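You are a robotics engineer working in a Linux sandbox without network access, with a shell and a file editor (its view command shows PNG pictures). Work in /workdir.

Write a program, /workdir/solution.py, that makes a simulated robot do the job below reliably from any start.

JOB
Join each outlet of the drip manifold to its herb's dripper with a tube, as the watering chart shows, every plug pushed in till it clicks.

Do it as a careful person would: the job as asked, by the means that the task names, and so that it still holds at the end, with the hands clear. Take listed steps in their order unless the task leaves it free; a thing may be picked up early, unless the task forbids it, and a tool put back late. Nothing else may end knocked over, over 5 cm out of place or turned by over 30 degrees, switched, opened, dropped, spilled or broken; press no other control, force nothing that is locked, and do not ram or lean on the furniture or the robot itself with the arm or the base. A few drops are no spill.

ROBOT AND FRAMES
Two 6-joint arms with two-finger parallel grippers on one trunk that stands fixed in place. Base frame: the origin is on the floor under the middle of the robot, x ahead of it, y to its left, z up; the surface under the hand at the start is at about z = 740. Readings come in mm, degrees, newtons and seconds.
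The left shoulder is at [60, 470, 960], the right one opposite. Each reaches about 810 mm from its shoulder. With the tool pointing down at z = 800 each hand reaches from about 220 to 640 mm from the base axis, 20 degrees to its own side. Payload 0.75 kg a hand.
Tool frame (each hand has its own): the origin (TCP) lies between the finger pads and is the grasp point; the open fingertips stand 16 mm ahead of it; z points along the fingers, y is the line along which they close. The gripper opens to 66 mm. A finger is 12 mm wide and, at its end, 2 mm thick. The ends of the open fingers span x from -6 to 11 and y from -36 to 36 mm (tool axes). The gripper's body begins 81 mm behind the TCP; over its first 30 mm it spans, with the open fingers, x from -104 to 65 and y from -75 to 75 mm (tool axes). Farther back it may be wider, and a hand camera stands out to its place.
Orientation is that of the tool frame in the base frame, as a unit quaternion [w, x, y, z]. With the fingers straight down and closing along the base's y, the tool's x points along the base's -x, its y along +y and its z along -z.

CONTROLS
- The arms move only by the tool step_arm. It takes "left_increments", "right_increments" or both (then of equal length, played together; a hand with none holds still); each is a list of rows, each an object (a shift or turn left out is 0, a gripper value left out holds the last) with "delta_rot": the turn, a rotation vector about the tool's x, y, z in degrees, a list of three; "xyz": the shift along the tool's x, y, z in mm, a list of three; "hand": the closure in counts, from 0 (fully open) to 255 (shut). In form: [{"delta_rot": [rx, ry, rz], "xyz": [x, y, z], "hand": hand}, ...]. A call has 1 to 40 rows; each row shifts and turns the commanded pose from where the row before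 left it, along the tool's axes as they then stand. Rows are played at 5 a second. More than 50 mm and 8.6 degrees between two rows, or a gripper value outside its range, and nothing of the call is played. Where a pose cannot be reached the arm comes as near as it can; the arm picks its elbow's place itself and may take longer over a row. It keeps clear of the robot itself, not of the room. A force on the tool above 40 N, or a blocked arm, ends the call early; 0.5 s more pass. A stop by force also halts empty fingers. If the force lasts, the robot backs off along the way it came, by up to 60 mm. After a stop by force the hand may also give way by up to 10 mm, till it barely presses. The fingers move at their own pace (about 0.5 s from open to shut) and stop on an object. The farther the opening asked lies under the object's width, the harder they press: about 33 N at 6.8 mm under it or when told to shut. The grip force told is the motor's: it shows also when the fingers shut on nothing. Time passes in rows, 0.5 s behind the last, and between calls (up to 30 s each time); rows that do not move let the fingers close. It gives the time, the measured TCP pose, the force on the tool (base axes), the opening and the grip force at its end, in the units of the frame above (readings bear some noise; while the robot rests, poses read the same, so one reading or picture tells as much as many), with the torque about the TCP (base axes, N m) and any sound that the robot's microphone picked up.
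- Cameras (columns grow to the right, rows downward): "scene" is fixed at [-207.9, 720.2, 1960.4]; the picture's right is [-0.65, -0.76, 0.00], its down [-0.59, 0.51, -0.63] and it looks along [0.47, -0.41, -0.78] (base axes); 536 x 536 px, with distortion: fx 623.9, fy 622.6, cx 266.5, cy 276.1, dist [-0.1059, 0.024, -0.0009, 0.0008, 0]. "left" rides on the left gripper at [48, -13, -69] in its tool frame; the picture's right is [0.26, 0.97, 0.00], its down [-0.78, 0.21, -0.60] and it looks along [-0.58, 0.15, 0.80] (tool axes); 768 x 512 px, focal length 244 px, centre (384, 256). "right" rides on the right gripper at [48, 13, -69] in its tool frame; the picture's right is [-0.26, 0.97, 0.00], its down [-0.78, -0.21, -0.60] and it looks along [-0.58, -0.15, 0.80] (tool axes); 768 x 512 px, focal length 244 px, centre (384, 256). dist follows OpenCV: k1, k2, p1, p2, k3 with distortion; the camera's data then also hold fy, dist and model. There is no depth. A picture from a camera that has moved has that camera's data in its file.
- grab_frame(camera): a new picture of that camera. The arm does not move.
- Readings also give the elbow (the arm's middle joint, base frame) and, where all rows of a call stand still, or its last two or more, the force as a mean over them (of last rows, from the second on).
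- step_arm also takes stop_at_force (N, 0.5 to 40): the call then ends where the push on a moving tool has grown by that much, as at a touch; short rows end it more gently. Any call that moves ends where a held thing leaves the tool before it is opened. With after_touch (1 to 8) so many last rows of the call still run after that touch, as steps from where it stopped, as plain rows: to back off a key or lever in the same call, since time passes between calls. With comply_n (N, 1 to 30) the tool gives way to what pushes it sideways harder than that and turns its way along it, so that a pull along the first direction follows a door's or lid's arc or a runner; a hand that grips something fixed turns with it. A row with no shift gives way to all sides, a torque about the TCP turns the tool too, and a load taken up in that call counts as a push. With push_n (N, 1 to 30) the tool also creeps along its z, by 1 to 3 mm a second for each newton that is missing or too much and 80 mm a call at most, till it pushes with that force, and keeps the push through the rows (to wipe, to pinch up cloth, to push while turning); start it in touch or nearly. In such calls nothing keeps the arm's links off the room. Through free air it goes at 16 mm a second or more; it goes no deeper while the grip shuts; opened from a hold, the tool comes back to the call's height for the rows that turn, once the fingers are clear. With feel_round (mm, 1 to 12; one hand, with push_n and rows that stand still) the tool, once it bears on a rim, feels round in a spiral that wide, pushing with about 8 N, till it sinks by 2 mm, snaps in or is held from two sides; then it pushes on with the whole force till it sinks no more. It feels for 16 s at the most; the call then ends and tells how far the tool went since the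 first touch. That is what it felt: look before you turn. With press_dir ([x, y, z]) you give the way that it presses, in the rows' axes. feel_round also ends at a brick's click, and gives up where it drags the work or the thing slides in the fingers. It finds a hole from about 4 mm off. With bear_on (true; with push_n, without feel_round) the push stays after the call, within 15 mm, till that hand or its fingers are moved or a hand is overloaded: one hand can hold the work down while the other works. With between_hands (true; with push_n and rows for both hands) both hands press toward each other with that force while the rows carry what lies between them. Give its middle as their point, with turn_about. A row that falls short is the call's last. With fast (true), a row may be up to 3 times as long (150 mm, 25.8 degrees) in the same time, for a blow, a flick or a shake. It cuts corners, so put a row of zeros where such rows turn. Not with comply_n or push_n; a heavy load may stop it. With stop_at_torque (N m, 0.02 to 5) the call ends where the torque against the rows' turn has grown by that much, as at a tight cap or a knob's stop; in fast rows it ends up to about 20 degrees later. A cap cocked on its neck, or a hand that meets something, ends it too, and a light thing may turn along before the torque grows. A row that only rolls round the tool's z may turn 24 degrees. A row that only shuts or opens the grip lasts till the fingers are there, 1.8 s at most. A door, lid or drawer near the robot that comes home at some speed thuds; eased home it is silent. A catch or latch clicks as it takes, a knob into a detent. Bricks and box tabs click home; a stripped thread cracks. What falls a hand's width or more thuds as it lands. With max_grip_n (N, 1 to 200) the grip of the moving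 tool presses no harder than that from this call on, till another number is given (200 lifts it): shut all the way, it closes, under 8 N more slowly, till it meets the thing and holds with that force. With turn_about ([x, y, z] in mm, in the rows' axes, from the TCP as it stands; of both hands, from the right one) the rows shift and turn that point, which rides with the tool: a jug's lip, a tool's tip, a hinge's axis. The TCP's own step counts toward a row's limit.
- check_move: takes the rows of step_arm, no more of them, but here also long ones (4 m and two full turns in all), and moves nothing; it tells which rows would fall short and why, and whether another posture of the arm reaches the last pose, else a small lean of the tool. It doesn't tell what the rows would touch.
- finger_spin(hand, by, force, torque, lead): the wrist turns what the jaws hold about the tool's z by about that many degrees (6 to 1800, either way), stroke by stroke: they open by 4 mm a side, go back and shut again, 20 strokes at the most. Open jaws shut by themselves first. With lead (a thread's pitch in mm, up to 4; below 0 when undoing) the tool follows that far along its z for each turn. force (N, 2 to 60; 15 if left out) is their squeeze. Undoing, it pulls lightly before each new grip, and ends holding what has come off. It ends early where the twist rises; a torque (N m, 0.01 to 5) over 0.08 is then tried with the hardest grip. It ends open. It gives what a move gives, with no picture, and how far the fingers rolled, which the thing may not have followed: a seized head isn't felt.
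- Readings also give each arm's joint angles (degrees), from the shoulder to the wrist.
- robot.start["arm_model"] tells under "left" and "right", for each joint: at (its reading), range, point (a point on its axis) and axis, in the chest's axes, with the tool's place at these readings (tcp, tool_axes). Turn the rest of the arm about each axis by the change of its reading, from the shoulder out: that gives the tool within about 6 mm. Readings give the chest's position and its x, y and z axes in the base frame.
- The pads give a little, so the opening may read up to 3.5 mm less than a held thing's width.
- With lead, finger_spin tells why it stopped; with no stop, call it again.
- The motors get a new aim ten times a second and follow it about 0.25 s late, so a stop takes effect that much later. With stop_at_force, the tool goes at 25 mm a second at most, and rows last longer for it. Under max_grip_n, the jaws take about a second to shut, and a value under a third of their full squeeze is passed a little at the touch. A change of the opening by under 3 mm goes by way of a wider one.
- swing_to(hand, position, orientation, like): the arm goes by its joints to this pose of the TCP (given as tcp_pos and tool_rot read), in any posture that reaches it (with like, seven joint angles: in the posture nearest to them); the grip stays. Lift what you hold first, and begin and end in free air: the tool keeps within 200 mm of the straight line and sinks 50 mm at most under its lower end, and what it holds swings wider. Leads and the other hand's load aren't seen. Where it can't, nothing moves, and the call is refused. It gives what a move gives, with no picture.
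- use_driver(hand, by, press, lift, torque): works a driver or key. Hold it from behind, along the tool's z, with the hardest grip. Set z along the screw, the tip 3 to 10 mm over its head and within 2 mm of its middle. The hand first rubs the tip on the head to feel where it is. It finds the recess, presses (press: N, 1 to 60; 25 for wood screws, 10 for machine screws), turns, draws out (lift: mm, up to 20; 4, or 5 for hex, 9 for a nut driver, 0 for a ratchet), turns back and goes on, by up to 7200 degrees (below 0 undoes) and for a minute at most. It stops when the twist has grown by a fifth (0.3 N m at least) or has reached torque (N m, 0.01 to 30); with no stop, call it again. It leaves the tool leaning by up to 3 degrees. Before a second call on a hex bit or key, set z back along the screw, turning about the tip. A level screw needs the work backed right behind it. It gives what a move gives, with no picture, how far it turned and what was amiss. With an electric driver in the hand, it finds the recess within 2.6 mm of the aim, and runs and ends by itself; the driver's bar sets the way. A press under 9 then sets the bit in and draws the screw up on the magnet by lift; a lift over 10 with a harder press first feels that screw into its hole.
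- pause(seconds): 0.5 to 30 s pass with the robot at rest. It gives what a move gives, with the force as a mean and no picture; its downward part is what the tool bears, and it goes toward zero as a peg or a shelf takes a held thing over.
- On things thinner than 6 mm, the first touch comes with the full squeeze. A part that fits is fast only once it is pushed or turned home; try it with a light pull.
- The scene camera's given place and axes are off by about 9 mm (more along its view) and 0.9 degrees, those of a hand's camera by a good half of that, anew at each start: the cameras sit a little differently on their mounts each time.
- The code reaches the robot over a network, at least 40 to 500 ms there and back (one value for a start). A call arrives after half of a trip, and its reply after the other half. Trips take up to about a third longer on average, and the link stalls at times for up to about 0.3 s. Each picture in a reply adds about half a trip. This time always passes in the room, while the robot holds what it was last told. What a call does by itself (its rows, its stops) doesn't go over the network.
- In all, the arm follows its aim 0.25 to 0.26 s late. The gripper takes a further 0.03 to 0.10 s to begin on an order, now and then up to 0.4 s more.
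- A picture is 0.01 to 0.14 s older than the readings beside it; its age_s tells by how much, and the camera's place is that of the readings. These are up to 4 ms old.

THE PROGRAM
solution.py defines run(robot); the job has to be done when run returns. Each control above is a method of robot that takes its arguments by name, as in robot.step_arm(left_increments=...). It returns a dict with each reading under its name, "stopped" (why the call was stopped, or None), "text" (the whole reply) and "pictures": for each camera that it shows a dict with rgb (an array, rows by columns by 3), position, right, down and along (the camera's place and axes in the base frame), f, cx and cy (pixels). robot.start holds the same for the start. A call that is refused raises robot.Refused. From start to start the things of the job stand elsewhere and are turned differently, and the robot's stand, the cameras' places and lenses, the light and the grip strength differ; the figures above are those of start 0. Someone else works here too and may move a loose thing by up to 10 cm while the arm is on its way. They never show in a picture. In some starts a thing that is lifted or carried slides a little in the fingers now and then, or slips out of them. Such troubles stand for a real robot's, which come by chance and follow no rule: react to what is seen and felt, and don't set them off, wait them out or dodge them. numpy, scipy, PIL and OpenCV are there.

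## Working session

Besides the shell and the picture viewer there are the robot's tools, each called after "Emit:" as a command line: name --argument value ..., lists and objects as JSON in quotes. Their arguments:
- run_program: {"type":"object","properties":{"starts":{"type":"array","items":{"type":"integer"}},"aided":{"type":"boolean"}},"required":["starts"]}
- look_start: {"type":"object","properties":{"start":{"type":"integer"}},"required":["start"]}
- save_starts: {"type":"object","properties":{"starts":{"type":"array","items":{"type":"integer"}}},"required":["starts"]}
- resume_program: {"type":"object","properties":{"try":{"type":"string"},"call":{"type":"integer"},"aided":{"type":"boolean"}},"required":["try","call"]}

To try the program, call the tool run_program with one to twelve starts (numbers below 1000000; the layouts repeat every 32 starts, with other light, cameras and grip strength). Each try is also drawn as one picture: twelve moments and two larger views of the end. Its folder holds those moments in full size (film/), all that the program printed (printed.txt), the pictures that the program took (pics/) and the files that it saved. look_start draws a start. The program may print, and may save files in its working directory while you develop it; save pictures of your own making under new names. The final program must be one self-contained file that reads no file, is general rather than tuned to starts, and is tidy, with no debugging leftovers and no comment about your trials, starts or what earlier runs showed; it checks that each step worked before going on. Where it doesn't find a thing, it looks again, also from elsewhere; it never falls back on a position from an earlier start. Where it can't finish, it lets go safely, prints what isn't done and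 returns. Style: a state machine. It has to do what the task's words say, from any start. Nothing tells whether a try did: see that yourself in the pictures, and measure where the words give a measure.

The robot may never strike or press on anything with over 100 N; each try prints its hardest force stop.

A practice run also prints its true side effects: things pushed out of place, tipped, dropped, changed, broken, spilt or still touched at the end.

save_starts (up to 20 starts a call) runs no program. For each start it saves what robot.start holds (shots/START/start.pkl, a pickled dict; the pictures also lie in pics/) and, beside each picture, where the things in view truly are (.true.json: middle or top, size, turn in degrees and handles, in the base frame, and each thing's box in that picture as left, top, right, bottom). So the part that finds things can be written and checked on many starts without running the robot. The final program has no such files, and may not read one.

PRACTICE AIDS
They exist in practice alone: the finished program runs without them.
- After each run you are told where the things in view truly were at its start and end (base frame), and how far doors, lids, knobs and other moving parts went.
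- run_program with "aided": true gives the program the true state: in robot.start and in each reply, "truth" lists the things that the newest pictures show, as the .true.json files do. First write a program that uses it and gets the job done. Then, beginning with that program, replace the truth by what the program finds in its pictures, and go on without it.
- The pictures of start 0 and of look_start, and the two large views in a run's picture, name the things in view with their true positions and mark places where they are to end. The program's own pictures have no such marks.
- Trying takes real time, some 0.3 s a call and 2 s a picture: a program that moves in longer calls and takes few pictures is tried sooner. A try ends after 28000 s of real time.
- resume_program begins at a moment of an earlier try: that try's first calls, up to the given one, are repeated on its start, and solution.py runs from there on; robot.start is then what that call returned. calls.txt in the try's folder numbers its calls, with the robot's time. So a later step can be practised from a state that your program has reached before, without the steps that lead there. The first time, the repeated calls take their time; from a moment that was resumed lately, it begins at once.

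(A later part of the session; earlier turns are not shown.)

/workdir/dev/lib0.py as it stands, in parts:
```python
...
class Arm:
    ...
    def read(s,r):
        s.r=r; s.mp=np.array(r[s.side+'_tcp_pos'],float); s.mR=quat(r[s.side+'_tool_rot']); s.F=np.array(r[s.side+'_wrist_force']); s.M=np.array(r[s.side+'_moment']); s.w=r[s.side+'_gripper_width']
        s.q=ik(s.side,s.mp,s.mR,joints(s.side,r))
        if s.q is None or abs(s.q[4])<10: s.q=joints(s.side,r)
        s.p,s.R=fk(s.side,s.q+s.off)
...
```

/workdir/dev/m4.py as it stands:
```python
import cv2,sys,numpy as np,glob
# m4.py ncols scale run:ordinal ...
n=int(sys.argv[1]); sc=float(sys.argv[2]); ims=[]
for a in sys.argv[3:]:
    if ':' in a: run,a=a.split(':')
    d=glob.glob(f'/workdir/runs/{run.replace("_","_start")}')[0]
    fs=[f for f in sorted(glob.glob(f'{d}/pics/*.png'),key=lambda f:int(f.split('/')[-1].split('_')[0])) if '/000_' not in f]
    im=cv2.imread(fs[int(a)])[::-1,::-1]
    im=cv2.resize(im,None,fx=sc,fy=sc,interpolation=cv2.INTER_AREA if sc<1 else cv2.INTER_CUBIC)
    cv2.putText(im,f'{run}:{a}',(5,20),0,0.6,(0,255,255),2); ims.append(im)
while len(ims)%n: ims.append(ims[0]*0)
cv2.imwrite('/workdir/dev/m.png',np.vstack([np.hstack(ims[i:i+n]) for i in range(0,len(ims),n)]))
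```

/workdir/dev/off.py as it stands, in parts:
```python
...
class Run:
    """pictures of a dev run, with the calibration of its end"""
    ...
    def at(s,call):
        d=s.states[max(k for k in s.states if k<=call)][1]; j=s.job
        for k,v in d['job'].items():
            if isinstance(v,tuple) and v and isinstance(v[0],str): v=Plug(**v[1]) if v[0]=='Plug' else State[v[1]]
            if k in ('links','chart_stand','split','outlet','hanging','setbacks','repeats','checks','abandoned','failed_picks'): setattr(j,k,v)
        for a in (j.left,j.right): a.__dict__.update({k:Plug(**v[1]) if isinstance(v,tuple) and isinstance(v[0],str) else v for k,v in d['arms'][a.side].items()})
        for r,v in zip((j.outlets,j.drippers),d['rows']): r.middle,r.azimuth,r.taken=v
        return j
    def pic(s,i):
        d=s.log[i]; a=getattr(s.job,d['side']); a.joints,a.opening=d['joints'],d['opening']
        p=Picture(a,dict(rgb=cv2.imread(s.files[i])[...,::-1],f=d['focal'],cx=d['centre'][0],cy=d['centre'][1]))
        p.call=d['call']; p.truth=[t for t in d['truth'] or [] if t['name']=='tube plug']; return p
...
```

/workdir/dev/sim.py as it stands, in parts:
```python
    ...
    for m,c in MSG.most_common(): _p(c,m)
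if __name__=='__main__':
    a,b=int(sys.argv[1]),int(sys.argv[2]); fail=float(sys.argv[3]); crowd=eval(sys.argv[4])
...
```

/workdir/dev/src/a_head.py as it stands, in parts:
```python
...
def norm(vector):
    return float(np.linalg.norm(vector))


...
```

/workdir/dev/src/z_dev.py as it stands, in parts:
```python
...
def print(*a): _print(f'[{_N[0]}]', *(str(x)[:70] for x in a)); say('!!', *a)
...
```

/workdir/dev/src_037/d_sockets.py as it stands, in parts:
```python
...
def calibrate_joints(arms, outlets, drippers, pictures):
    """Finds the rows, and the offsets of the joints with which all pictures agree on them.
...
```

View /workdir/dev/m.png

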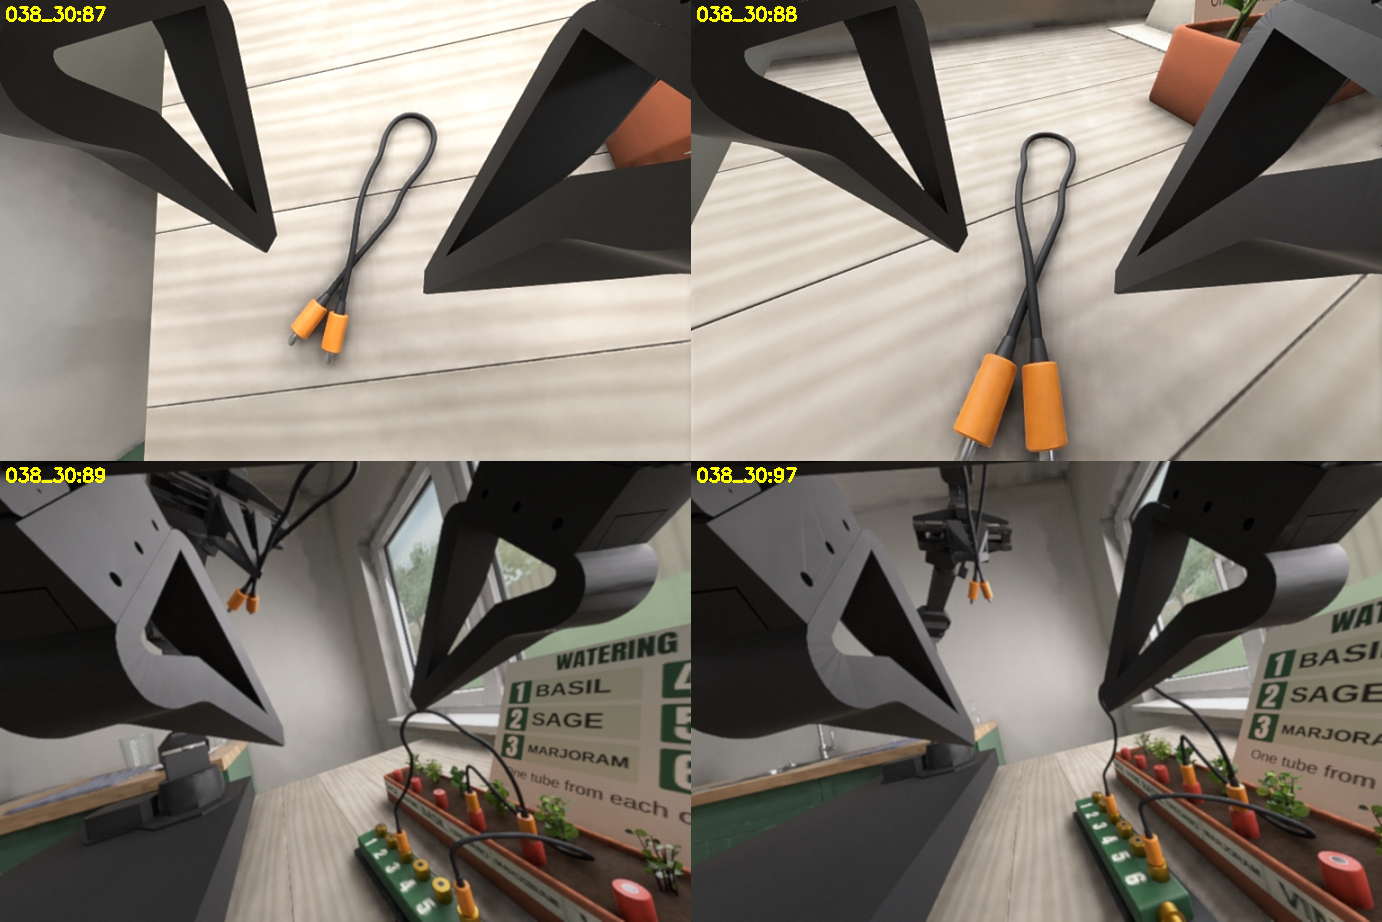

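```bash
cd /workdir/dev; cat src/f_chart.py; grep -h "match_labels\|calibrate_joints\|adjust\|!! SURVEY" ../runs/038_start30/out.txt ../runs/038_start31/out.txt | cut -c1-200; ls t*.py | tr '\n' ' '; grep -l match_labels t*.py
```

```text
# ------------------------------------------------------------------------------------- chart

CHART_LEAN, CHART_COLUMN, CHART_LINE, CHART_TOP = 30.0, 205.0, 56.5, 250.0
TILE_WIDTH, TILE_HEIGHT, WORD_WIDTH = 42.0, 48.0, 141.0
LABEL_AHEAD, LABEL_TOP, LABEL_HEIGHT = 23.0, 800.0, 34.0


def chart_patch(picture, stand, left, top, width, height, step):
    """Grey picture of a part of the chart, measured from the top left corner of the first tile.

    stand is the x, y and azimuth of the chart's foot below that corner, and a rise of the print.
    """
    across = heading(stand[2] - 90)
    down = -about_z(stand[2]) @ about_y(CHART_LEAN) @ UP
    origin = np.r_[stand[:2], TABLE_Z] + left * across + (top - CHART_TOP - stand[3]) * down
    image, shown = picture.flatten(origin, step * across, step * down,
                                   int(width / step), int(height / step))
    return image.mean(2), shown


def chart_entries():
    """Top left corners of the numbered tiles, which run down the first column, then the second."""
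    return [(column * CHART_COLUMN, line * CHART_LINE) for column in range(2) for line in range(3)]


def find_chart(picture):
    """The stand at which the picture best shows the pattern of the six tiles."""
    step, margin = 2.0, 12.0
    width, height = CHART_COLUMN + TILE_WIDTH + 2 * margin, 3 * CHART_LINE + margin
    y, x = np.mgrid[:int(height / step), :int(width / step)] * step - margin
    pattern = np.ones(x.shape, np.float32)
    for left, top in chart_entries():
        across, down = np.abs(x - left - TILE_WIDTH / 2), np.abs(y - top - TILE_HEIGHT / 2)
        pattern[(x > left + 50) & (x < left + 160) & (down < 10)] = 0.6
        pattern[(across < TILE_WIDTH / 2) & (down < TILE_HEIGHT / 2)] = 0
        pattern[(across < 11) & (down < 21)] = 0.6
    pattern = cv2.GaussianBlur(pattern, (0, 0), 1)

    def likeness(stand, aside, above):
        grey, _ = chart_patch(picture, stand, -margin - aside, -margin - above,
                              width + 2 * aside, height + 2 * above, step)
        return cv2.matchTemplate(np.log(grey + 20), pattern, cv2.TM_CCOEFF_NORMED)

    best, aside, above = (0, None), 320, 12
    for depth in range(590, 800, 12):
        for azimuth in range(-18, 19, 6):
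            _, score, _, (column, line) = cv2.minMaxLoc(likeness([depth, 240, azimuth, 0], aside, above))
            foot = [depth, 240] + (column * step - aside) * heading(azimuth - 90)[:2]
            if score > best[0]:
                best = (score, np.r_[foot, azimuth, above - line * step])
    if best[0] < 0.5:
        raise Setback("the chart is not in sight")
    simplex = best[1] + np.vstack([np.zeros(4), 3 * np.eye(4)])
    return minimize(lambda stand: -likeness(stand, 0, 0)[0, 0], best[1], method="Nelder-Mead",
                    options={"initial_simplex": simplex, "xatol": 0.2, "fatol": 1e-3}).x


def chart_words(picture, stand):
    """The word beside each number, cut out with a small border."""
    words = []
    for left, top in chart_entries():
        grey, shown = chart_patch(picture, stand, left + TILE_WIDTH + 3, top + 4,
                                  WORD_WIDTH, TILE_HEIGHT - 8, 0.5)
        paper = np.percentile(grey, 80)
        ink = grey < (paper + np.percentile(grey, 3)) / 2
        lines = np.flatnonzero(ink.mean(1) > 0.35 * ink.mean(1).max())
        if not shown.all() or len(lines) < 15:
            raise Setback("a word of the chart is hidden")
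        columns = np.flatnonzero(ink[lines[0]:lines[-1]].mean(0) > 0.1)
        word = grey[lines[0]:lines[-1] + 1, columns[0]:columns[-1] + 1]
        words.append(np.pad(word, len(word) // 5, constant_values=paper))
    return words


def label_scores(words, picture, drippers):
    """How well each word of the chart matches the label under each dripper."""
    across, step = heading(drippers.azimuth), 0.5
    width = drippers.spacing + 12
    scores = np.zeros((len(words), 6))
    for number, top in enumerate(drippers.sockets()):
        origin = np.r_[top[:2], LABEL_TOP] + LABEL_AHEAD * np.cross(across, UP) - width / 2 * across
        label = picture.flatten(origin, step * across, -step * UP, int(width / step),
                                int(LABEL_HEIGHT / step))[0].mean(2)
        for index, word in enumerate(words):
            for columns in np.geomspace(0.6, 1.05, 22) * drippers.spacing / step:
                for squash in (0.85, 1.0):
                    size = int(columns), int(columns * squash * word.shape[0] / word.shape[1])
                    if size[1] < len(label):
                        scaled = cv2.GaussianBlur(cv2.resize(word, size, interpolation=cv2.INTER_AREA),
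                                                  (0, 0), 1.0)
                        match = cv2.matchTemplate(label, scaled, cv2.TM_CCOEFF_NORMED).max()
                        scores[index, number] = max(scores[index, number], match)
    return scores


def match_labels(words, label_pictures, drippers):
    """For each outlet, the number of the dripper whose label has its word."""
    scores = np.max([label_scores(words, picture, drippers) for picture in label_pictures], 0)
    outlets, partners = linear_sum_assignment(scores, maximize=True)
    paired = scores[:, partners]
    lead = np.add.outer(paired.diagonal(), paired.diagonal()) - paired - paired.T + np.eye(6)
    if lead.min() < 0.12 or np.median(paired.diagonal()) < 0.7:
        raise Setback("the words of the chart do not clearly match the labels")
    return dict(zip(outlets.tolist(), partners.tolist()))


    adjust n=18 med=0.11 p80=0.23
    adjust n=45 med=2.36 p80=5.40
    adjust n=46 med=2.58 p80=6.67
    adjust n=52 med=1.81 p80=7.06
    adjust n=46 med=1.34 p80=4.25
    adjust n=39 med=0.62 p80=1.28
    calibrate_joints [  2.9   1.3  -0.   -7.2 -11.8   6.7] [-3.9 -0.   0.4 -4.  -2.   1. ] [469.9  38.5] -92 [579.8 121.5] -96
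!! SURVEY: the words of the chart do not clearly match the labels
    adjust n=18 med=0.09 p80=0.23
    adjust n=32 med=1.05 p80=6.57
    adjust n=50 med=1.59 p80=6.73
    adjust n=62 med=1.55 p80=5.70
    adjust n=51 med=0.72 p80=0.98
    adjust n=48 med=0.65 p80=0.93
    calibrate_joints [  4.    2.    0.   -8.2 -10.1   7.1] [-2.8 -0.1  0.3 -3.7 -1.8  0.8] [459.8  47. ] -91 [570.8 131.3] -96
!! SURVEY: the words of the chart do not clearly match the labels
    adjust n=12 med=0.18 p80=0.28
    adjust n=45 med=0.36 p80=0.47
    adjust n=47 med=0.36 p80=0.48
    adjust n=61 med=0.33 p80=0.53
    adjust n=60 med=0.35 p80=0.52
    adjust n=60 med=0.34 p80=0.53
    calibrate_joints [ 2.5 -0.3 -0.1 -7.1 -1.9  0.4] [ 1.  -0.   0.2 -4.  -1.9  1.2] [425.3  73.4] -88 [528.   93.6] -92
    match_labels {0: 2, 1: 0, 2: 4, 3: 1, 4: 5, 5: 3}
    adjust n=12 med=0.23 p80=0.30
    adjust n=32 med=0.35 p80=0.72
    adjust n=33 med=0.37 p80=0.71
    adjust n=45 med=0.46 p80=1.13
    adjust n=43 med=0.40 p80=0.83
    adjust n=42 med=0.40 p80=0.74
!! SURVEY: the right camera has seen too few sockets
    adjust n=24 med=0.09 p80=0.14
    adjust n=52 med=0.25 p80=0.60
    adjust n=52 med=0.24 p80=0.58
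    adjust n=68 med=0.33 p80=0.67
    adjust n=68 med=0.34 p80=0.65
    adjust n=68 med=0.33 p80=0.66
    calibrate_joints [ 1.  -0.6  0.1 -3.9  0.1  0. ] [-1.3  0.1  0.   1.6  3.4 -2.4] [486.5 105.2] -96 [588.2 122.6] -87
    match_labels {0: 2, 1: 0, 2: 4, 3: 1, 4: 5, 5: 3}
t1.py t10.py t11.py t12.py t13.py t14.py t15.py t16.py t17.py t18.py t19.py t2.py t20.py t21.py t22.py t23.py t24.py t25.py t26.py t3.py t30.py t31.py t32.py t33.py t34.py t35.py t36.py t37.py t38.py t39.py t4.py t5.py t6.py t7.py t8.py t9.py takes.py tk.py top.py 
```

```bash
cd /workdir/dev; cat src/d_sockets.py; sed -n 95,148p src/c_picture.py
```

```text
# ----------------------------------------------------------------------------------- sockets

SOCKET_RADIUS, HOLE_RADIUS = 9.0, 3.6
WORK_MIDDLE, WORK_REACH = (490.0, 70.0), (170.0, 340.0)


@dataclass(eq=False)
class Row:
    """Six sockets in a line, from left to right.

    bulk lists the boxes that make up what bears them: how far each goes ahead of the line and
    behind it, half its length, and its top. slants are the angles from square at which a hand
    may come, the best first, and finger_room is how far it may open there.
    taken holds the numbers of the plugged sockets.
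    """
    name: str
    spacing: float
    height: float
    colour: object
    bulk: tuple
    slants: tuple
    finger_room: float
    middle: np.ndarray = None
    azimuth: float = -90.0
    taken: set = field(default_factory=set)

    def sockets(self):
        steps = (np.arange(6) - 2.5) * self.spacing
        return np.r_[self.middle, self.height] + steps[:, None] * heading(self.azimuth)

    def lay_along(self, tops):
        self.middle, self.azimuth = tops.mean(0)[:2], azimuth_of(tops[-1] - tops[0])


def shades(rgb):
    """How far green lies under red, and blue under green, as shares of red."""
    red = rgb[..., 0] + 12
    return (rgb[..., 0] - rgb[..., 1]) / red, (rgb[..., 1] - rgb[..., 2]) / red


def brass(rgb):
    redder, yellower = shades(rgb)
    return ramp(yellower, 0.15, 0.35) * ramp(redder, -0.04, 0.03) * ramp(redder, 0.4, 0.3)


def red(rgb):
    redder, yellower = shades(rgb)
    return ramp(redder, 0.2, 0.4) * ramp(yellower, 0.14, 0.07)


def outlet_row():
    return Row("outlet", 34.0, 789.0, brass, ((48, 28, 137, 775), (9, 9, 95, 820)),
               tuple(range(0, 61, 5)), 27.0)


def dripper_row():
    return Row("dripper", 72.0, 819.0, red, ((22, 80, 227, 803), (9, 9, 190, 850), (-20, 75, 210, 880)),
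               (60, 65, 55, 70, 50, 45), 36.0)


def ring_score(image, shown, step):
    """For each place of a flattened picture, how well its edges follow circles around it."""
    image = cv2.GaussianBlur(image, (0, 0), 0.45 / step)
    across, down = (cv2.Sobel(image, cv2.CV_32F, *order, scale=1 / (8 * step))
                    for order in ((1, 0), (0, 1)))
    strength = (across ** 2 + down ** 2).sum(2) + 15 ** 2
    double_cos = (across ** 2 - down ** 2).sum(2) / strength * shown
    double_sin = 2 * (across * down).sum(2) / strength * shown
    reach = int((SOCKET_RADIUS + 2) / step)
    y, x = np.mgrid[-reach:reach + 1, -reach:reach + 1] * step
    bands = [np.exp(-0.5 * ((np.hypot(x, y) - radius) / 0.6) ** 2)
             for radius in (HOLE_RADIUS, SOCKET_RADIUS)]
    kernel = sum(band / band.sum() for band in bands) / len(bands)
    twice = 2 * np.arctan2(y, x)
    return (cv2.filter2D(double_cos.astype(np.float32), -1, kernel * np.cos(twice))
            + cv2.filter2D(double_sin.astype(np.float32), -1, kernel * np.sin(twice)))


def find_sockets(picture, row, around, reach, step=1.0):
    """Tops of such sockets within reach (along x and y) of a place, the clearest first."""
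    margin = SOCKET_RADIUS + 4
    columns, rows = (2 * int((r + margin) / step) + 1 for r in reach)
    origin = np.array([around[0] - columns // 2 * step, around[1] - rows // 2 * step, row.height])
    image, shown = picture.flatten(origin, [step, 0, 0], [0, step, 0], columns, rows)
    tinted = cv2.blur(row.colour(image) * shown.astype(np.float32), (int(26 / step) | 1,) * 2)
    score = ring_score(image, shown, step) * (tinted > 0.03)
    peaks = (score == cv2.dilate(score, np.ones((int(15 / step) | 1,) * 2))) & (score > 0.3)
    edge = int(margin / step)
    found = []
    for y, x in np.argwhere(peaks[edge:-edge, edge:-edge]) + edge:
        trim = [(line[0] - line[2]) / (2 * (line[0] - 2 * line[1] + line[2]) - 1e-9)
                for line in (score[y, x - 1:x + 2], score[y - 1:y + 2, x])]
        found.append((float(score[y, x]), origin + step * np.array([x + trim[0], y + trim[1], 0])))
    return sorted(found, key=lambda hit: -hit[0])


def whole_row(pictures, row):
    """The clearest six tops that stand evenly spaced from left to right, or None."""
    hits = [hit for picture in pictures for hit in find_sockets(picture, row, WORK_MIDDLE, WORK_REACH)
            if hit[0] > 0.4]
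    places = np.array([place for _, place in hits])
    best, best_score = None, 6 * 0.5
    for first in places:
        for last in places:
            span = last - first
            if abs(norm(span) / (5 * row.spacing) - 1) > 0.16 or span[1] > -0.6 * norm(span):
                continue
            gaps = np.linalg.norm(first + np.linspace(0, 1, 6)[:, None, None] * span - places, axis=2)
            score = sum(hits[i][0] for i in gaps.argmin(1))
            if gaps.min(1).max() < 0.28 * row.spacing and score > best_score:
                best, best_score = places[gaps.argmin(1)], score
    return best


def sightings(picture, row, tolerance, step=0.7):
    """The row's sockets that are seen near their places, as pairs of number and pixel."""
    seen = []
    tops = row.sockets()
    for number in np.flatnonzero(picture.shows(picture.project(tops), margin=8)):
        if unit(picture.position - tops[number])[2] > 0.42:
            hits = find_sockets(picture, row, tops[number], (tolerance, tolerance), step)
            if hits and hits[0][0] > 0.45:
                seen.append((number, picture.project(hits[0][1])))
    return seen


def adjust(arms, rows, pictures, seen):
    """Fits the joints' offsets and the rows' poses to what was seen; gives the misses in px."""
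    seen = [(picture, row, [n for n, _ in pairs], np.array([pixel for _, pixel in pairs]))
            for picture, row, pairs in seen if pairs]
    spread = np.tile([1.0, 0.3, 0.3, 2.5, 2.5, 2.5, 0.6, 0.6, 0.6], len(arms))

    def misses(values):
        for arm, own in zip(arms, values[:len(spread)].reshape(len(arms), -1)):
            arm.offsets, arm.tool_shift = own[:6].copy(), own[6:].copy()
        for row, own in zip(rows, values[len(spread):].reshape(-1, 3)):
            row.middle, row.azimuth = own[:2].copy(), own[2]
        for picture in pictures:
            picture.place()
        return np.concatenate([(picture.project(row.sockets()[numbers]) - pixels).ravel()
                               for picture, row, numbers, pixels in seen])

    start = np.concatenate([np.r_[arm.offsets, arm.tool_shift] for arm in arms]
                           + [np.r_[row.middle, row.azimuth] for row in rows])
    fit = least_squares(lambda v: np.r_[misses(v), v[:len(spread)] / spread], start, loss="soft_l1")
    return np.linalg.norm(misses(fit.x).reshape(-1, 2), axis=1)


def calibrate_joints(arms, outlets, drippers, pictures):
    """Finds the rows, and the offsets of the joints with which all pictures agree on them.

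    The outlets stand so close that only pictures of all six tell at first which is which.
    """
    seen = []
    for picture in pictures:
        picture.place()
        six = whole_row([picture], outlets)
        if six is not None:
            outlets.lay_along(six)
            seen.append((picture, outlets, list(enumerate(picture.project(six)))))
    if not seen:
        raise Setback("the outlets are not all in sight")
    adjust(arms, [outlets], pictures, seen)
    six = whole_row(pictures, drippers)
    if six is None:
        raise Setback("the drippers are not all in sight")
    drippers.lay_along(six)
    for tolerance in (30, 30, 14, 8, 4):
        distinct = [row for row in (outlets, drippers) if row.spacing > 2 * tolerance]
        seen = ([entry for entry in seen if entry[1] not in distinct]
                + [(picture, row, sightings(picture, row, tolerance)) for picture in pictures for row in distinct])
        misses = adjust(arms, [outlets, drippers], pictures, seen)
    for arm in arms:
        if sum(len(pairs) for picture, _, pairs in seen if picture.arm is arm) < 14:
            raise Setback(f"the {arm.side} camera has seen too few sockets")
    if np.percentile(misses, 80) > 2.5:
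        raise Setback("the pictures of the sockets disagree")


    colours = np.vstack([picture.rgb[::4, ::4].reshape(-1, 3) for picture in pictures])
    lit = colours[((colours / arm.colour_gains).max(1) < 250)
                  & (colours.min(1) > 0.6 * np.percentile(colours.min(1), 75))]
    gains = (TABLE_SHADE / np.median(lit / lit[:, :1], 0)).astype(np.float32)
    arm.colour_gains = arm.colour_gains * gains
    for picture in pictures:
        picture.rgb = balanced(picture.rgb, gains)


def calibrate_mount(arm, pictures):
    """Finds the camera's place on the hand from the outline of the open finger ends.

    The fingers are the only part that is grey in all pictures; that gives their rough outline.
    In the first two pictures they stand dark against the table, which gives the fine one.
    """
    warmest = np.max([cv2.GaussianBlur(picture.rgb[..., 0] - picture.rgb[..., 2], (0, 0), 1)
                      for picture in pictures], 0)
    coloured = np.clip(8 * warmest, 0, 200)
    brightest = np.max([picture.rgb.max(2) for picture in pictures[:2]], 0)
    project = pictures[0].pixels
    told_position, told_axes = arm.told_mount
    points, normals = [], []
    for side in (1, -1):
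        corners = finger_outline(pictures[0].opening / 2, side)
        flat = project((corners - told_position) @ told_axes)
        for a, b, steps in ((0, 2, np.linspace(0.2, 0.8, 6)), (0, 1, np.linspace(0.15, 1, 10)),
                            (2, 3, np.linspace(0.1, 1, 10))):
            normal = unit(flat[b] - flat[a])[::-1] * [1, -1]
            normal *= np.sign((flat[a] - flat.mean(0)) @ normal)
            points.append(corners[a] + steps[:, None] * (corners[b] - corners[a]))
            normals.append(np.tile(normal, (len(steps), 1)))
    points, normals = np.vstack(points), np.vstack(normals)

    def outline(error):
        return project((points - told_position - error[:3]) @ (turn(error[3:]) @ told_axes))

    shifts = np.stack(np.meshgrid(*[np.arange(-16.5, 17, 1.5)] * 3), -1).reshape(-1, 3)
    guesses = project((points - told_position - shifts[:, None]) @ told_axes)
    soft = cv2.GaussianBlur(coloured, (0, 0), 2)
    contrast = (sample(soft, guesses + 4 * normals) - sample(soft, guesses - 4 * normals)).mean(1)
    error = np.r_[shifts[contrast.argmax()], np.zeros(3)]
    for image, window in ((coloured, 5), (brightest, 4), (brightest, 2.5)):
        steps = np.arange(-window, window + 0.01, 0.25)
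        scan = outline(error)[:, None] + steps[:, None] * normals[:, None]
        rise = sample(image, scan + normals[:, None]) - sample(image, scan - normals[:, None])
        edges, clear = scan[np.arange(len(scan)), rise.argmax(1)], rise.max(1) > 15
        fit = least_squares(lambda e: np.r_[2 * clear * ((outline(e) - edges) * normals).sum(1),
                                            e / [5, 5, 5, 0.35, 0.35, 0.35]], error, loss="soft_l1")
        error = fit.x
    if (clear & (np.abs(fit.fun[:len(clear)]) < 2)).mean() < 0.7:
        raise Setback(f"the {arm.side} finger ends do not stand out in the pictures")
    arm.mount = (told_position + error[:3], turn(error[3:]) @ told_axes)
```

```bash
cd /workdir/dev; cat > t40.py <<'E'
import re,glob,numpy as np
np.set_printoptions(precision=1,suppress=True,linewidth=200)
sp=np.array([1,.3,.3,2.5,2.5,2.5]*2); D=[]
for d in sorted(glob.glob('/workdir/runs/0[23]*_*')):
    try: t=open(d+'/out.txt').read()
    except: continue
    for m in re.finditer(r'((?:    adjust .*\n)+)    calibrate_joints \[(.*?)\] \[(.*?)\].*\n(.*)',t):
        a=re.findall(r'n=(\d+) med=(\S+) p80=(\S+)',m[1]); o=np.array((m[2]+' '+m[3]).split(),float)
        D.append((np.linalg.norm(o/sp),d[14:],[x[0] for x in a],a[1][1:],a[-1][1:],o,m[4][:30]))
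print(len(D))
for x in sorted(D,key=lambda x:-x[0])[:10]: print(round(x[0],1),*x[1:])
print()
for x in sorted(D,key=lambda x:-float(x[4][0]))[:8]: print(round(x[0],1),*x[1:])
print()
for x in sorted(D,key=lambda x:int(x[2][-1]))[:8]: print(round(x[0],1),*x[1:])
E
python t40.py | cut -c1-230; grep -l "!! SURVEY" ../runs/0[23]*/out.txt | xargs grep "!! SURVEY" | cut -c9-120; python m4.py 3 0.6 038_30:4 038_30:5 038_30:6 038_30:9 038_30:10 038_30:11
```

```text
020_start0/out.txt:!! SURVEY: the outlets and drippers are not all in sight
023_start9/out.txt:!! SURVEY: the outlets and drippers are not all in sight
023_start9/out.txt:!! SURVEY: the outlets and drippers are not all in sight
023_start9/out.txt:!! SURVEY: the outlets and drippers are not all in sight
030_start13/out.txt:!! SURVEY: a word of the chart is hidden
035_start25/out.txt:!! SURVEY: a word of the chart is hidden
035_start27/out.txt:!! SURVEY: the right camera has seen too few sockets
038_start30/out.txt:!! SURVEY: the words of the chart do not clearly match the labels
038_start30/out.txt:!! SURVEY: the words of the chart do not clearly match the labels
038_start31/out.txt:!! SURVEY: the right camera has seen too few socketsTraceback (most recent call last):
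  File "/workdir/dev/t40.py", line 9, in <module>
    D.append((np.linalg.norm(o/sp),d[14:],[x[0] for x in a],a[1][1:],a[-1][1:],o,m[4][:30]))
                                                            ~^^^
IndexError: list index out of range
```

View /workdir/dev/m.png

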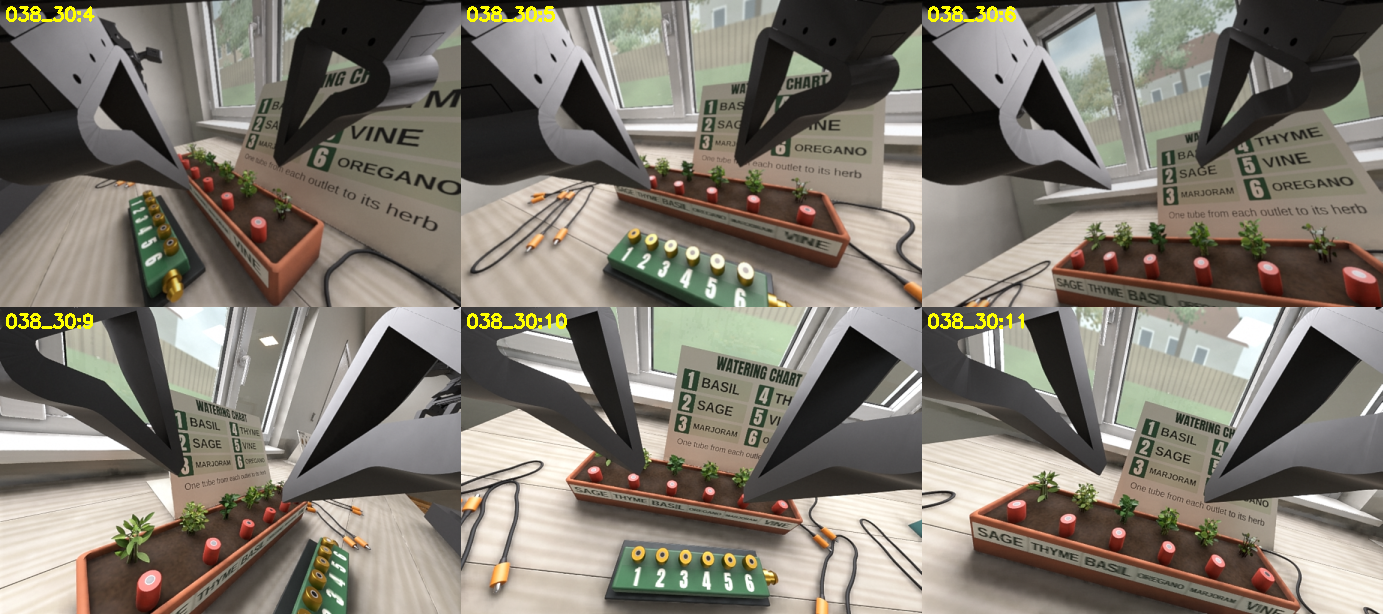

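```bash
cd /workdir/dev; sed -i 's/a\[1\]\[1:\]/a[min(1,len(a)-1)][1:]/' t40.py; python t40.py | cut -c1-220; cat > t41.py <<'E'
exec(open('off.py').read())
np.set_printoptions(precision=1)
def load(name,attempt=0):
    R=Run(name); job=R.job; P=[R.pic(i+14*attempt) for i in (1,3,4,5,6,0,2,9,10,11)]
    truth=[(r.middle.copy(),r.azimuth) for r in R.at(200).rows if 1]; R.at(min(k for k in R.states if R.states[k][0]=='CHOOSE'))
    truth=[(r.middle.copy(),r.azimuth) for r in job.rows]; off=[a.offsets.copy() for a in job.arms]
    for a in job.arms: a.offsets,a.tool_shift=np.zeros(6),np.zeros(3)
    for r in job.rows: r.taken=set()
    return job,P,truth,off
if __name__=='__main__':
    _adj=adjust
    def adjust(arms,rows,pictures,seen):
        m=_adj(arms,rows,pictures,seen); print('adj',[(pictures.index(p),r.name[0],''.join(str(n) for n,_ in q)) for p,r,q in seen if q],'\n   ',np.median(m).round(2),[a.offsets for a in arms],[(r.middle,round(r.azimuth)) for r in rows]); return m
    _wr=whole_row
    def whole_row(p,row):
        r=_wr(p,row)
        if r is not None: print('row',row.name,len(p),p[0].arm.side,r[[0,-1],:2].ravel(),np.linalg.norm(np.diff(r,axis=0),axis=1))
        return r
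    job,P,truth,off=load(sys.argv[1],int(sys.argv[2])); print(truth,off,[p.arm.side[0] for p in P])
    calibrate_joints(job.arms,*job.rows,P)
E
python t41.py 038_start30 0 | sed 's/array//g;s/np.float64//g'
```

```text
68
10.4 038_start30 ['48'] ('0.65', '0.93') ('0.65', '0.93') [  4.    2.    0.   -8.2 -10.1   7.1  -2.8  -0.1   0.3  -3.7  -1.8   0.8] !! SURVEY: the words of the ch
9.2 038_start30 ['39'] ('0.62', '1.28') ('0.62', '1.28') [  2.9   1.3  -0.   -7.2 -11.8   6.7  -3.9  -0.    0.4  -4.   -2.    1. ] !! SURVEY: the words of the ch
4.6 038_start30 ['60'] ('0.34', '0.53') ('0.34', '0.53') [ 2.5 -0.3 -0.1 -7.1 -1.9  0.4  1.  -0.   0.2 -4.  -1.9  1.2]     match_labels {0: 2, 1: 0, 
4.1 029_start2 ['62'] ('0.39', '0.55') ('0.39', '0.55') [ 1.5 -0.1 -0.2 -2.5  2.6  6.2  1.5  0.3 -0.2 -3.7 -0.3  1.1]     match_labels {0: 2, 1: 0, 
4.1 030_start2 ['63'] ('0.51', '0.76') ('0.51', '0.76') [ 1.5 -0.2 -0.2 -2.5  2.6  6.   1.5  0.3 -0.2 -3.7 -0.2  1.1]     match_labels {0: 2, 1: 0, 
3.9 038_start34 ['66'] ('0.36', '0.53') ('0.36', '0.53') [ 1.2 -0.2 -0.2 -2.6  2.6  6.2  1.5  0.2 -0.1 -3.4 -0.3  0.8]     match_labels {0: 2, 1: 0, 
3.9 037_start10 ['76'] ('0.61', '0.94') ('0.61', '0.94') [ 2.1 -0.2 -0.1 -4.3  2.1  4.1 -1.  -0.2  0.2  3.3 -0.4 -1.4]     match_labels {0: 2, 1: 0, 
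3.6 030_start22 ['65'] ('0.38', '0.58') ('0.38', '0.58') [ 1.2 -0.3  0.6  1.   2.7 -0.4  1.6 -0.   0.  -0.3 -3.6  2.3]     match_labels {0: 2, 1: 0, 
3.5 038_start31 ['68'] ('0.33', '0.66') ('0.33', '0.66') [ 1.  -0.6  0.1 -3.9  0.1  0.  -1.3  0.1  0.   1.6  3.4 -2.4]     match_labels {0: 2, 1: 0, 
3.5 029_start5 ['68'] ('0.43', '0.72') ('0.43', '0.72') [-0.6  0.2 -0.1  3.4  2.3  1.  -1.8 -0.1  0.1  5.3  1.5  0.2]     match_labels {0: 2, 1: 0, 

3.4 030_start5 ['67'] ('0.67', '0.97') ('0.67', '0.97') [-0.5  0.1  0.1  3.4  2.3  1.  -1.8 -0.1  0.   5.3  1.5  0.1]     match_labels {0: 2, 1: 0, 
10.4 038_start30 ['48'] ('0.65', '0.93') ('0.65', '0.93') [  4.    2.    0.   -8.2 -10.1   7.1  -2.8  -0.1   0.3  -3.7  -1.8   0.8] !! SURVEY: the words of the ch
9.2 038_start30 ['39'] ('0.62', '1.28') ('0.62', '1.28') [  2.9   1.3  -0.   -7.2 -11.8   6.7  -3.9  -0.    0.4  -4.   -2.    1. ] !! SURVEY: the words of the ch
3.9 037_start10 ['76'] ('0.61', '0.94') ('0.61', '0.94') [ 2.1 -0.2 -0.1 -4.3  2.1  4.1 -1.  -0.2  0.2  3.3 -0.4 -1.4]     match_labels {0: 2, 1: 0, 
2.7 038_start38 ['70'] ('0.60', '0.87') ('0.60', '0.87') [ 1.7  0.   0.2 -2.7  1.8 -1.7 -0.2 -0.2  0.1  2.5 -0.6  1.6]     match_labels {0: 2, 1: 0, 
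2.9 038_start35 ['69'] ('0.58', '1.07') ('0.58', '1.07') [-0.5  0.1 -0.   0.8 -1.3  0.7 -1.6  0.  -0.3  3.7  1.1 -3. ]     match_labels {0: 2, 1: 0, 
3.5 035_start25 ['61'] ('0.52', '0.79') ('0.52', '0.79') [-0.   0.5 -0.4  2.7  2.2 -2.5 -0.8 -0.1  0.   3.9 -0.9  2.7]     match_labels {0: 2, 1: 0, 
2.2 030_start19 ['66'] ('0.51', '0.75') ('0.51', '0.75') [-0.1  0.1 -0.3  1.6 -0.   0.1  0.5  0.1 -0.5 -0.6 -0.3 -1.2]     match_labels {0: 2, 1: 0, 

9.2 038_start30 ['39'] ('0.62', '1.28') ('0.62', '1.28') [  2.9   1.3  -0.   -7.2 -11.8   6.7  -3.9  -0.    0.4  -4.   -2.    1. ] !! SURVEY: the words of the ch
10.4 038_start30 ['48'] ('0.65', '0.93') ('0.65', '0.93') [  4.    2.    0.   -8.2 -10.1   7.1  -2.8  -0.1   0.3  -3.7  -1.8   0.8] !! SURVEY: the words of the ch
2.3 038_start55 ['53'] ('0.34', '0.75') ('0.34', '0.75') [-0.4  0.1  0.1  2.4  0.4  2.3  0.2 -0.  -0.2 -0.4  0.4  4. ]     match_labels {0: 2, 1: 0, 
1.7 037_start12 ['54'] ('0.30', '0.47') ('0.30', '0.47') [ 0.1 -0.1  0.  -0.7 -0.6 -2.1  0.5  0.1  0.1 -2.1 -0.1  2.1]     match_labels {0: 2, 1: 0, 
3.1 029_start0 ['57'] ('0.36', '0.52') ('0.36', '0.52') [-0.1 -0.2  0.2 -2.1 -2.3 -6.  -0.2  0.   0.2 -1.9  0.6  0.6]     match_labels {0: 2, 1: 0, 
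2.8 030_start21 ['57'] ('0.35', '0.53') ('0.35', '0.53') [-1.9  0.1  0.   4.1 -0.7  0.5  0.2  0.2 -0.  -1.8  1.7  0.1]     match_labels {0: 2, 1: 0, 
2.3 035_start23 ['57'] ('0.32', '0.59') ('0.32', '0.59') [-0.5  0.2 -0.   2.5  0.5  2.1  0.3 -0.1 -0.2 -0.3  0.4  3.7]     match_labels {0: 2, 1: 0, 
1.5 035_start27 ['57'] ('0.37', '0.55') ('0.37', '0.55') [-0.5 -0.   0.1  0.1 -0.2 -1.1 -0.5  0.2  0.1 -0.5  2.4  0.2]     match_labels {0: 2, 1: 0, Traceback (most recent call last):
  File "/workdir/dev/t41.py", line 19, in <module>
    job,P,truth,off=load(sys.argv[1],int(sys.argv[2])); print(truth,off,[p.arm.side[0] for p in P])
                    ~~~~^^^^^^^^^^^^^^^^^^^^^^^^^^^^^^
  File "/workdir/dev/t41.py", line 5, in load
    truth=[(r.middle.copy(),r.azimuth) for r in R.at(200).rows if 1]; R.at(min(k for k in R.states if R.states[k][0]=='CHOOSE'))
                                                                           ~~~^^^^^^^^^^^^^^^^^^^^^^^^^^^^^^^^^^^^^^^^^^^^^^^^^
ValueError: min() iterable argument is empty
```

```bash
cd /workdir/dev; sed -i "s/^    truth=\[(r.middle.copy(),r.azimuth) for r in R.at(200).*/    R.at(min(k for k in R.states if R.states[k][0]=='FETCH'))/" t41.py; python t41.py 038_start30 0 | sed 's/array//g;s/np.float64//g'; grep -h "match_labels" ../runs/0[23]*/out.txt | sort | uniq -c
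```

```text
[(([425.3,  73.4]), (-87.59419134088495)), (([528. ,  93.6]), (-91.64996495345736))] [([ 2.5, -0.3, -0.1, -7.1, -1.9,  0.4]), ([ 1. , -0. ,  0.2, -4. , -1.9,  1.2])] ['r', 'r', 'r', 'r', 'r', 'l', 'l', 'l', 'l', 'l']
row outlet 1 right [408.6 189.2 411.4   3.8] [37.7 37.5 37.1 36.8 36.3]
row outlet 1 right [408.2 146.1 411.3 -17.9] [32.8 32.9 32.8 32.7 32.8]
row outlet 1 left [437.1 182.5 429.6  17.8] [34.9 34.  32.9 32.  31.1]
adj [(0, 'o', '012345'), (3, 'o', '012345'), (8, 'o', '012345')] 
    0.12 [([ 0. , -0. , -0. , -3. , -3.5, -1.6]), ([-0.1, -0.1, -0. , -4. , -1.1,  1.6])] [(([435. ,  64.7]), -89)]
row dripper 10 right [536.5 282.1 534.1 -25.5] [65.9 63.4 48.2 76.  56.1]
adj [(0, 'o', '012345'), (3, 'o', '012345'), (8, 'o', '012345'), (1, 'd', '345'), (2, 'd', '45'), (3, 'd', '345'), (4, 'd', '12345'), (5, 'd', '0'), (6, 'd', '01234'), (7, 'd', '23'), (8, 'd', '34'), (9, 'd', '12345')] 
    2.0 [([ 2.6,  6. , -7.5, -6. , -5.9,  4.1]), ([-4. ,  0.1,  0.7, -4.5, -2.3,  1.1])] [(([471.4,  34.9]), -92), (([577.4, 116.8]), -95)]
adj [(0, 'o', '012345'), (3, 'o', '012345'), (8, 'o', '012345'), (1, 'd', '45'), (2, 'd', '45'), (3, 'd', '345'), (4, 'd', '12345'), (6, 'd', '0123'), (7, 'd', '0123'), (8, 'd', '134'), (9, 'd', '12345')] 
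    2.44 [([ 3. ,  4.4, -4.8, -6.2, -9.4,  5.2]), ([-5. ,  0.1,  0.8, -4.5, -2.4,  1.2])] [(([479.3,  29. ]), -93), (([586.1, 109.7]), -96)]
adj [(0, 'o', '012345'), (1, 'd', '45'), (2, 'o', '45'), (2, 'd', '45'), (3, 'o', '012345'), (3, 'd', '345'), (4, 'd', '12345'), (5, 'o', '01234'), (6, 'd', '0123'), (7, 'd', '0123'), (8, 'o', '012345'), (8, 'd', '13'), (9, 'd', '12345')] 
    1.8 [([ 3.6,  4.6, -5.1, -7.2, -9.1,  7.4]), ([-4.9,  0.1,  0.7, -4.1, -2.2,  1.2])] [(([479.6,  29.7]), -93), (([587.2, 109.5]), -96)]
adj [(0, 'o', '012345'), (1, 'd', '45'), (2, 'o', '45'), (2, 'd', '45'), (3, 'o', '012345'), (3, 'd', '345'), (4, 'd', '12345'), (5, 'o', '01234'), (6, 'd', '012'), (7, 'd', '012'), (8, 'o', '012345'), (8, 'd', '1'), (9, 'd', '123')] 
    1.23 [([  2.8,   1.2,  -0.2,  -6.8, -11.4,   6.1]), ([-3.9,  0.1,  0.7, -4.2, -2.2,  1.3])] [(([470.5,  34. ]), -92), (([575.9, 116.3]), -95)]
adj [(0, 'o', '012345'), (1, 'd', '45'), (2, 'o', '45'), (2, 'd', '45'), (3, 'o', '012345'), (3, 'd', '45'), (4, 'd', '12345'), (5, 'o', '01234'), (7, 'd', '012'), (8, 'o', '01234'), (9, 'd', '1')] 
    0.58 [([  2.9,   1.3,  -0. ,  -7.2, -11.8,   6.7]), ([-3.8, -0. ,  0.4, -4.1, -2. ,  1.3])] [(([470.,  38.]), -92), (([579.7, 121.2]), -96)]
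     83     match_labels {0: 2, 1: 0, 2: 4, 3: 1, 4: 5, 5: 3}
```

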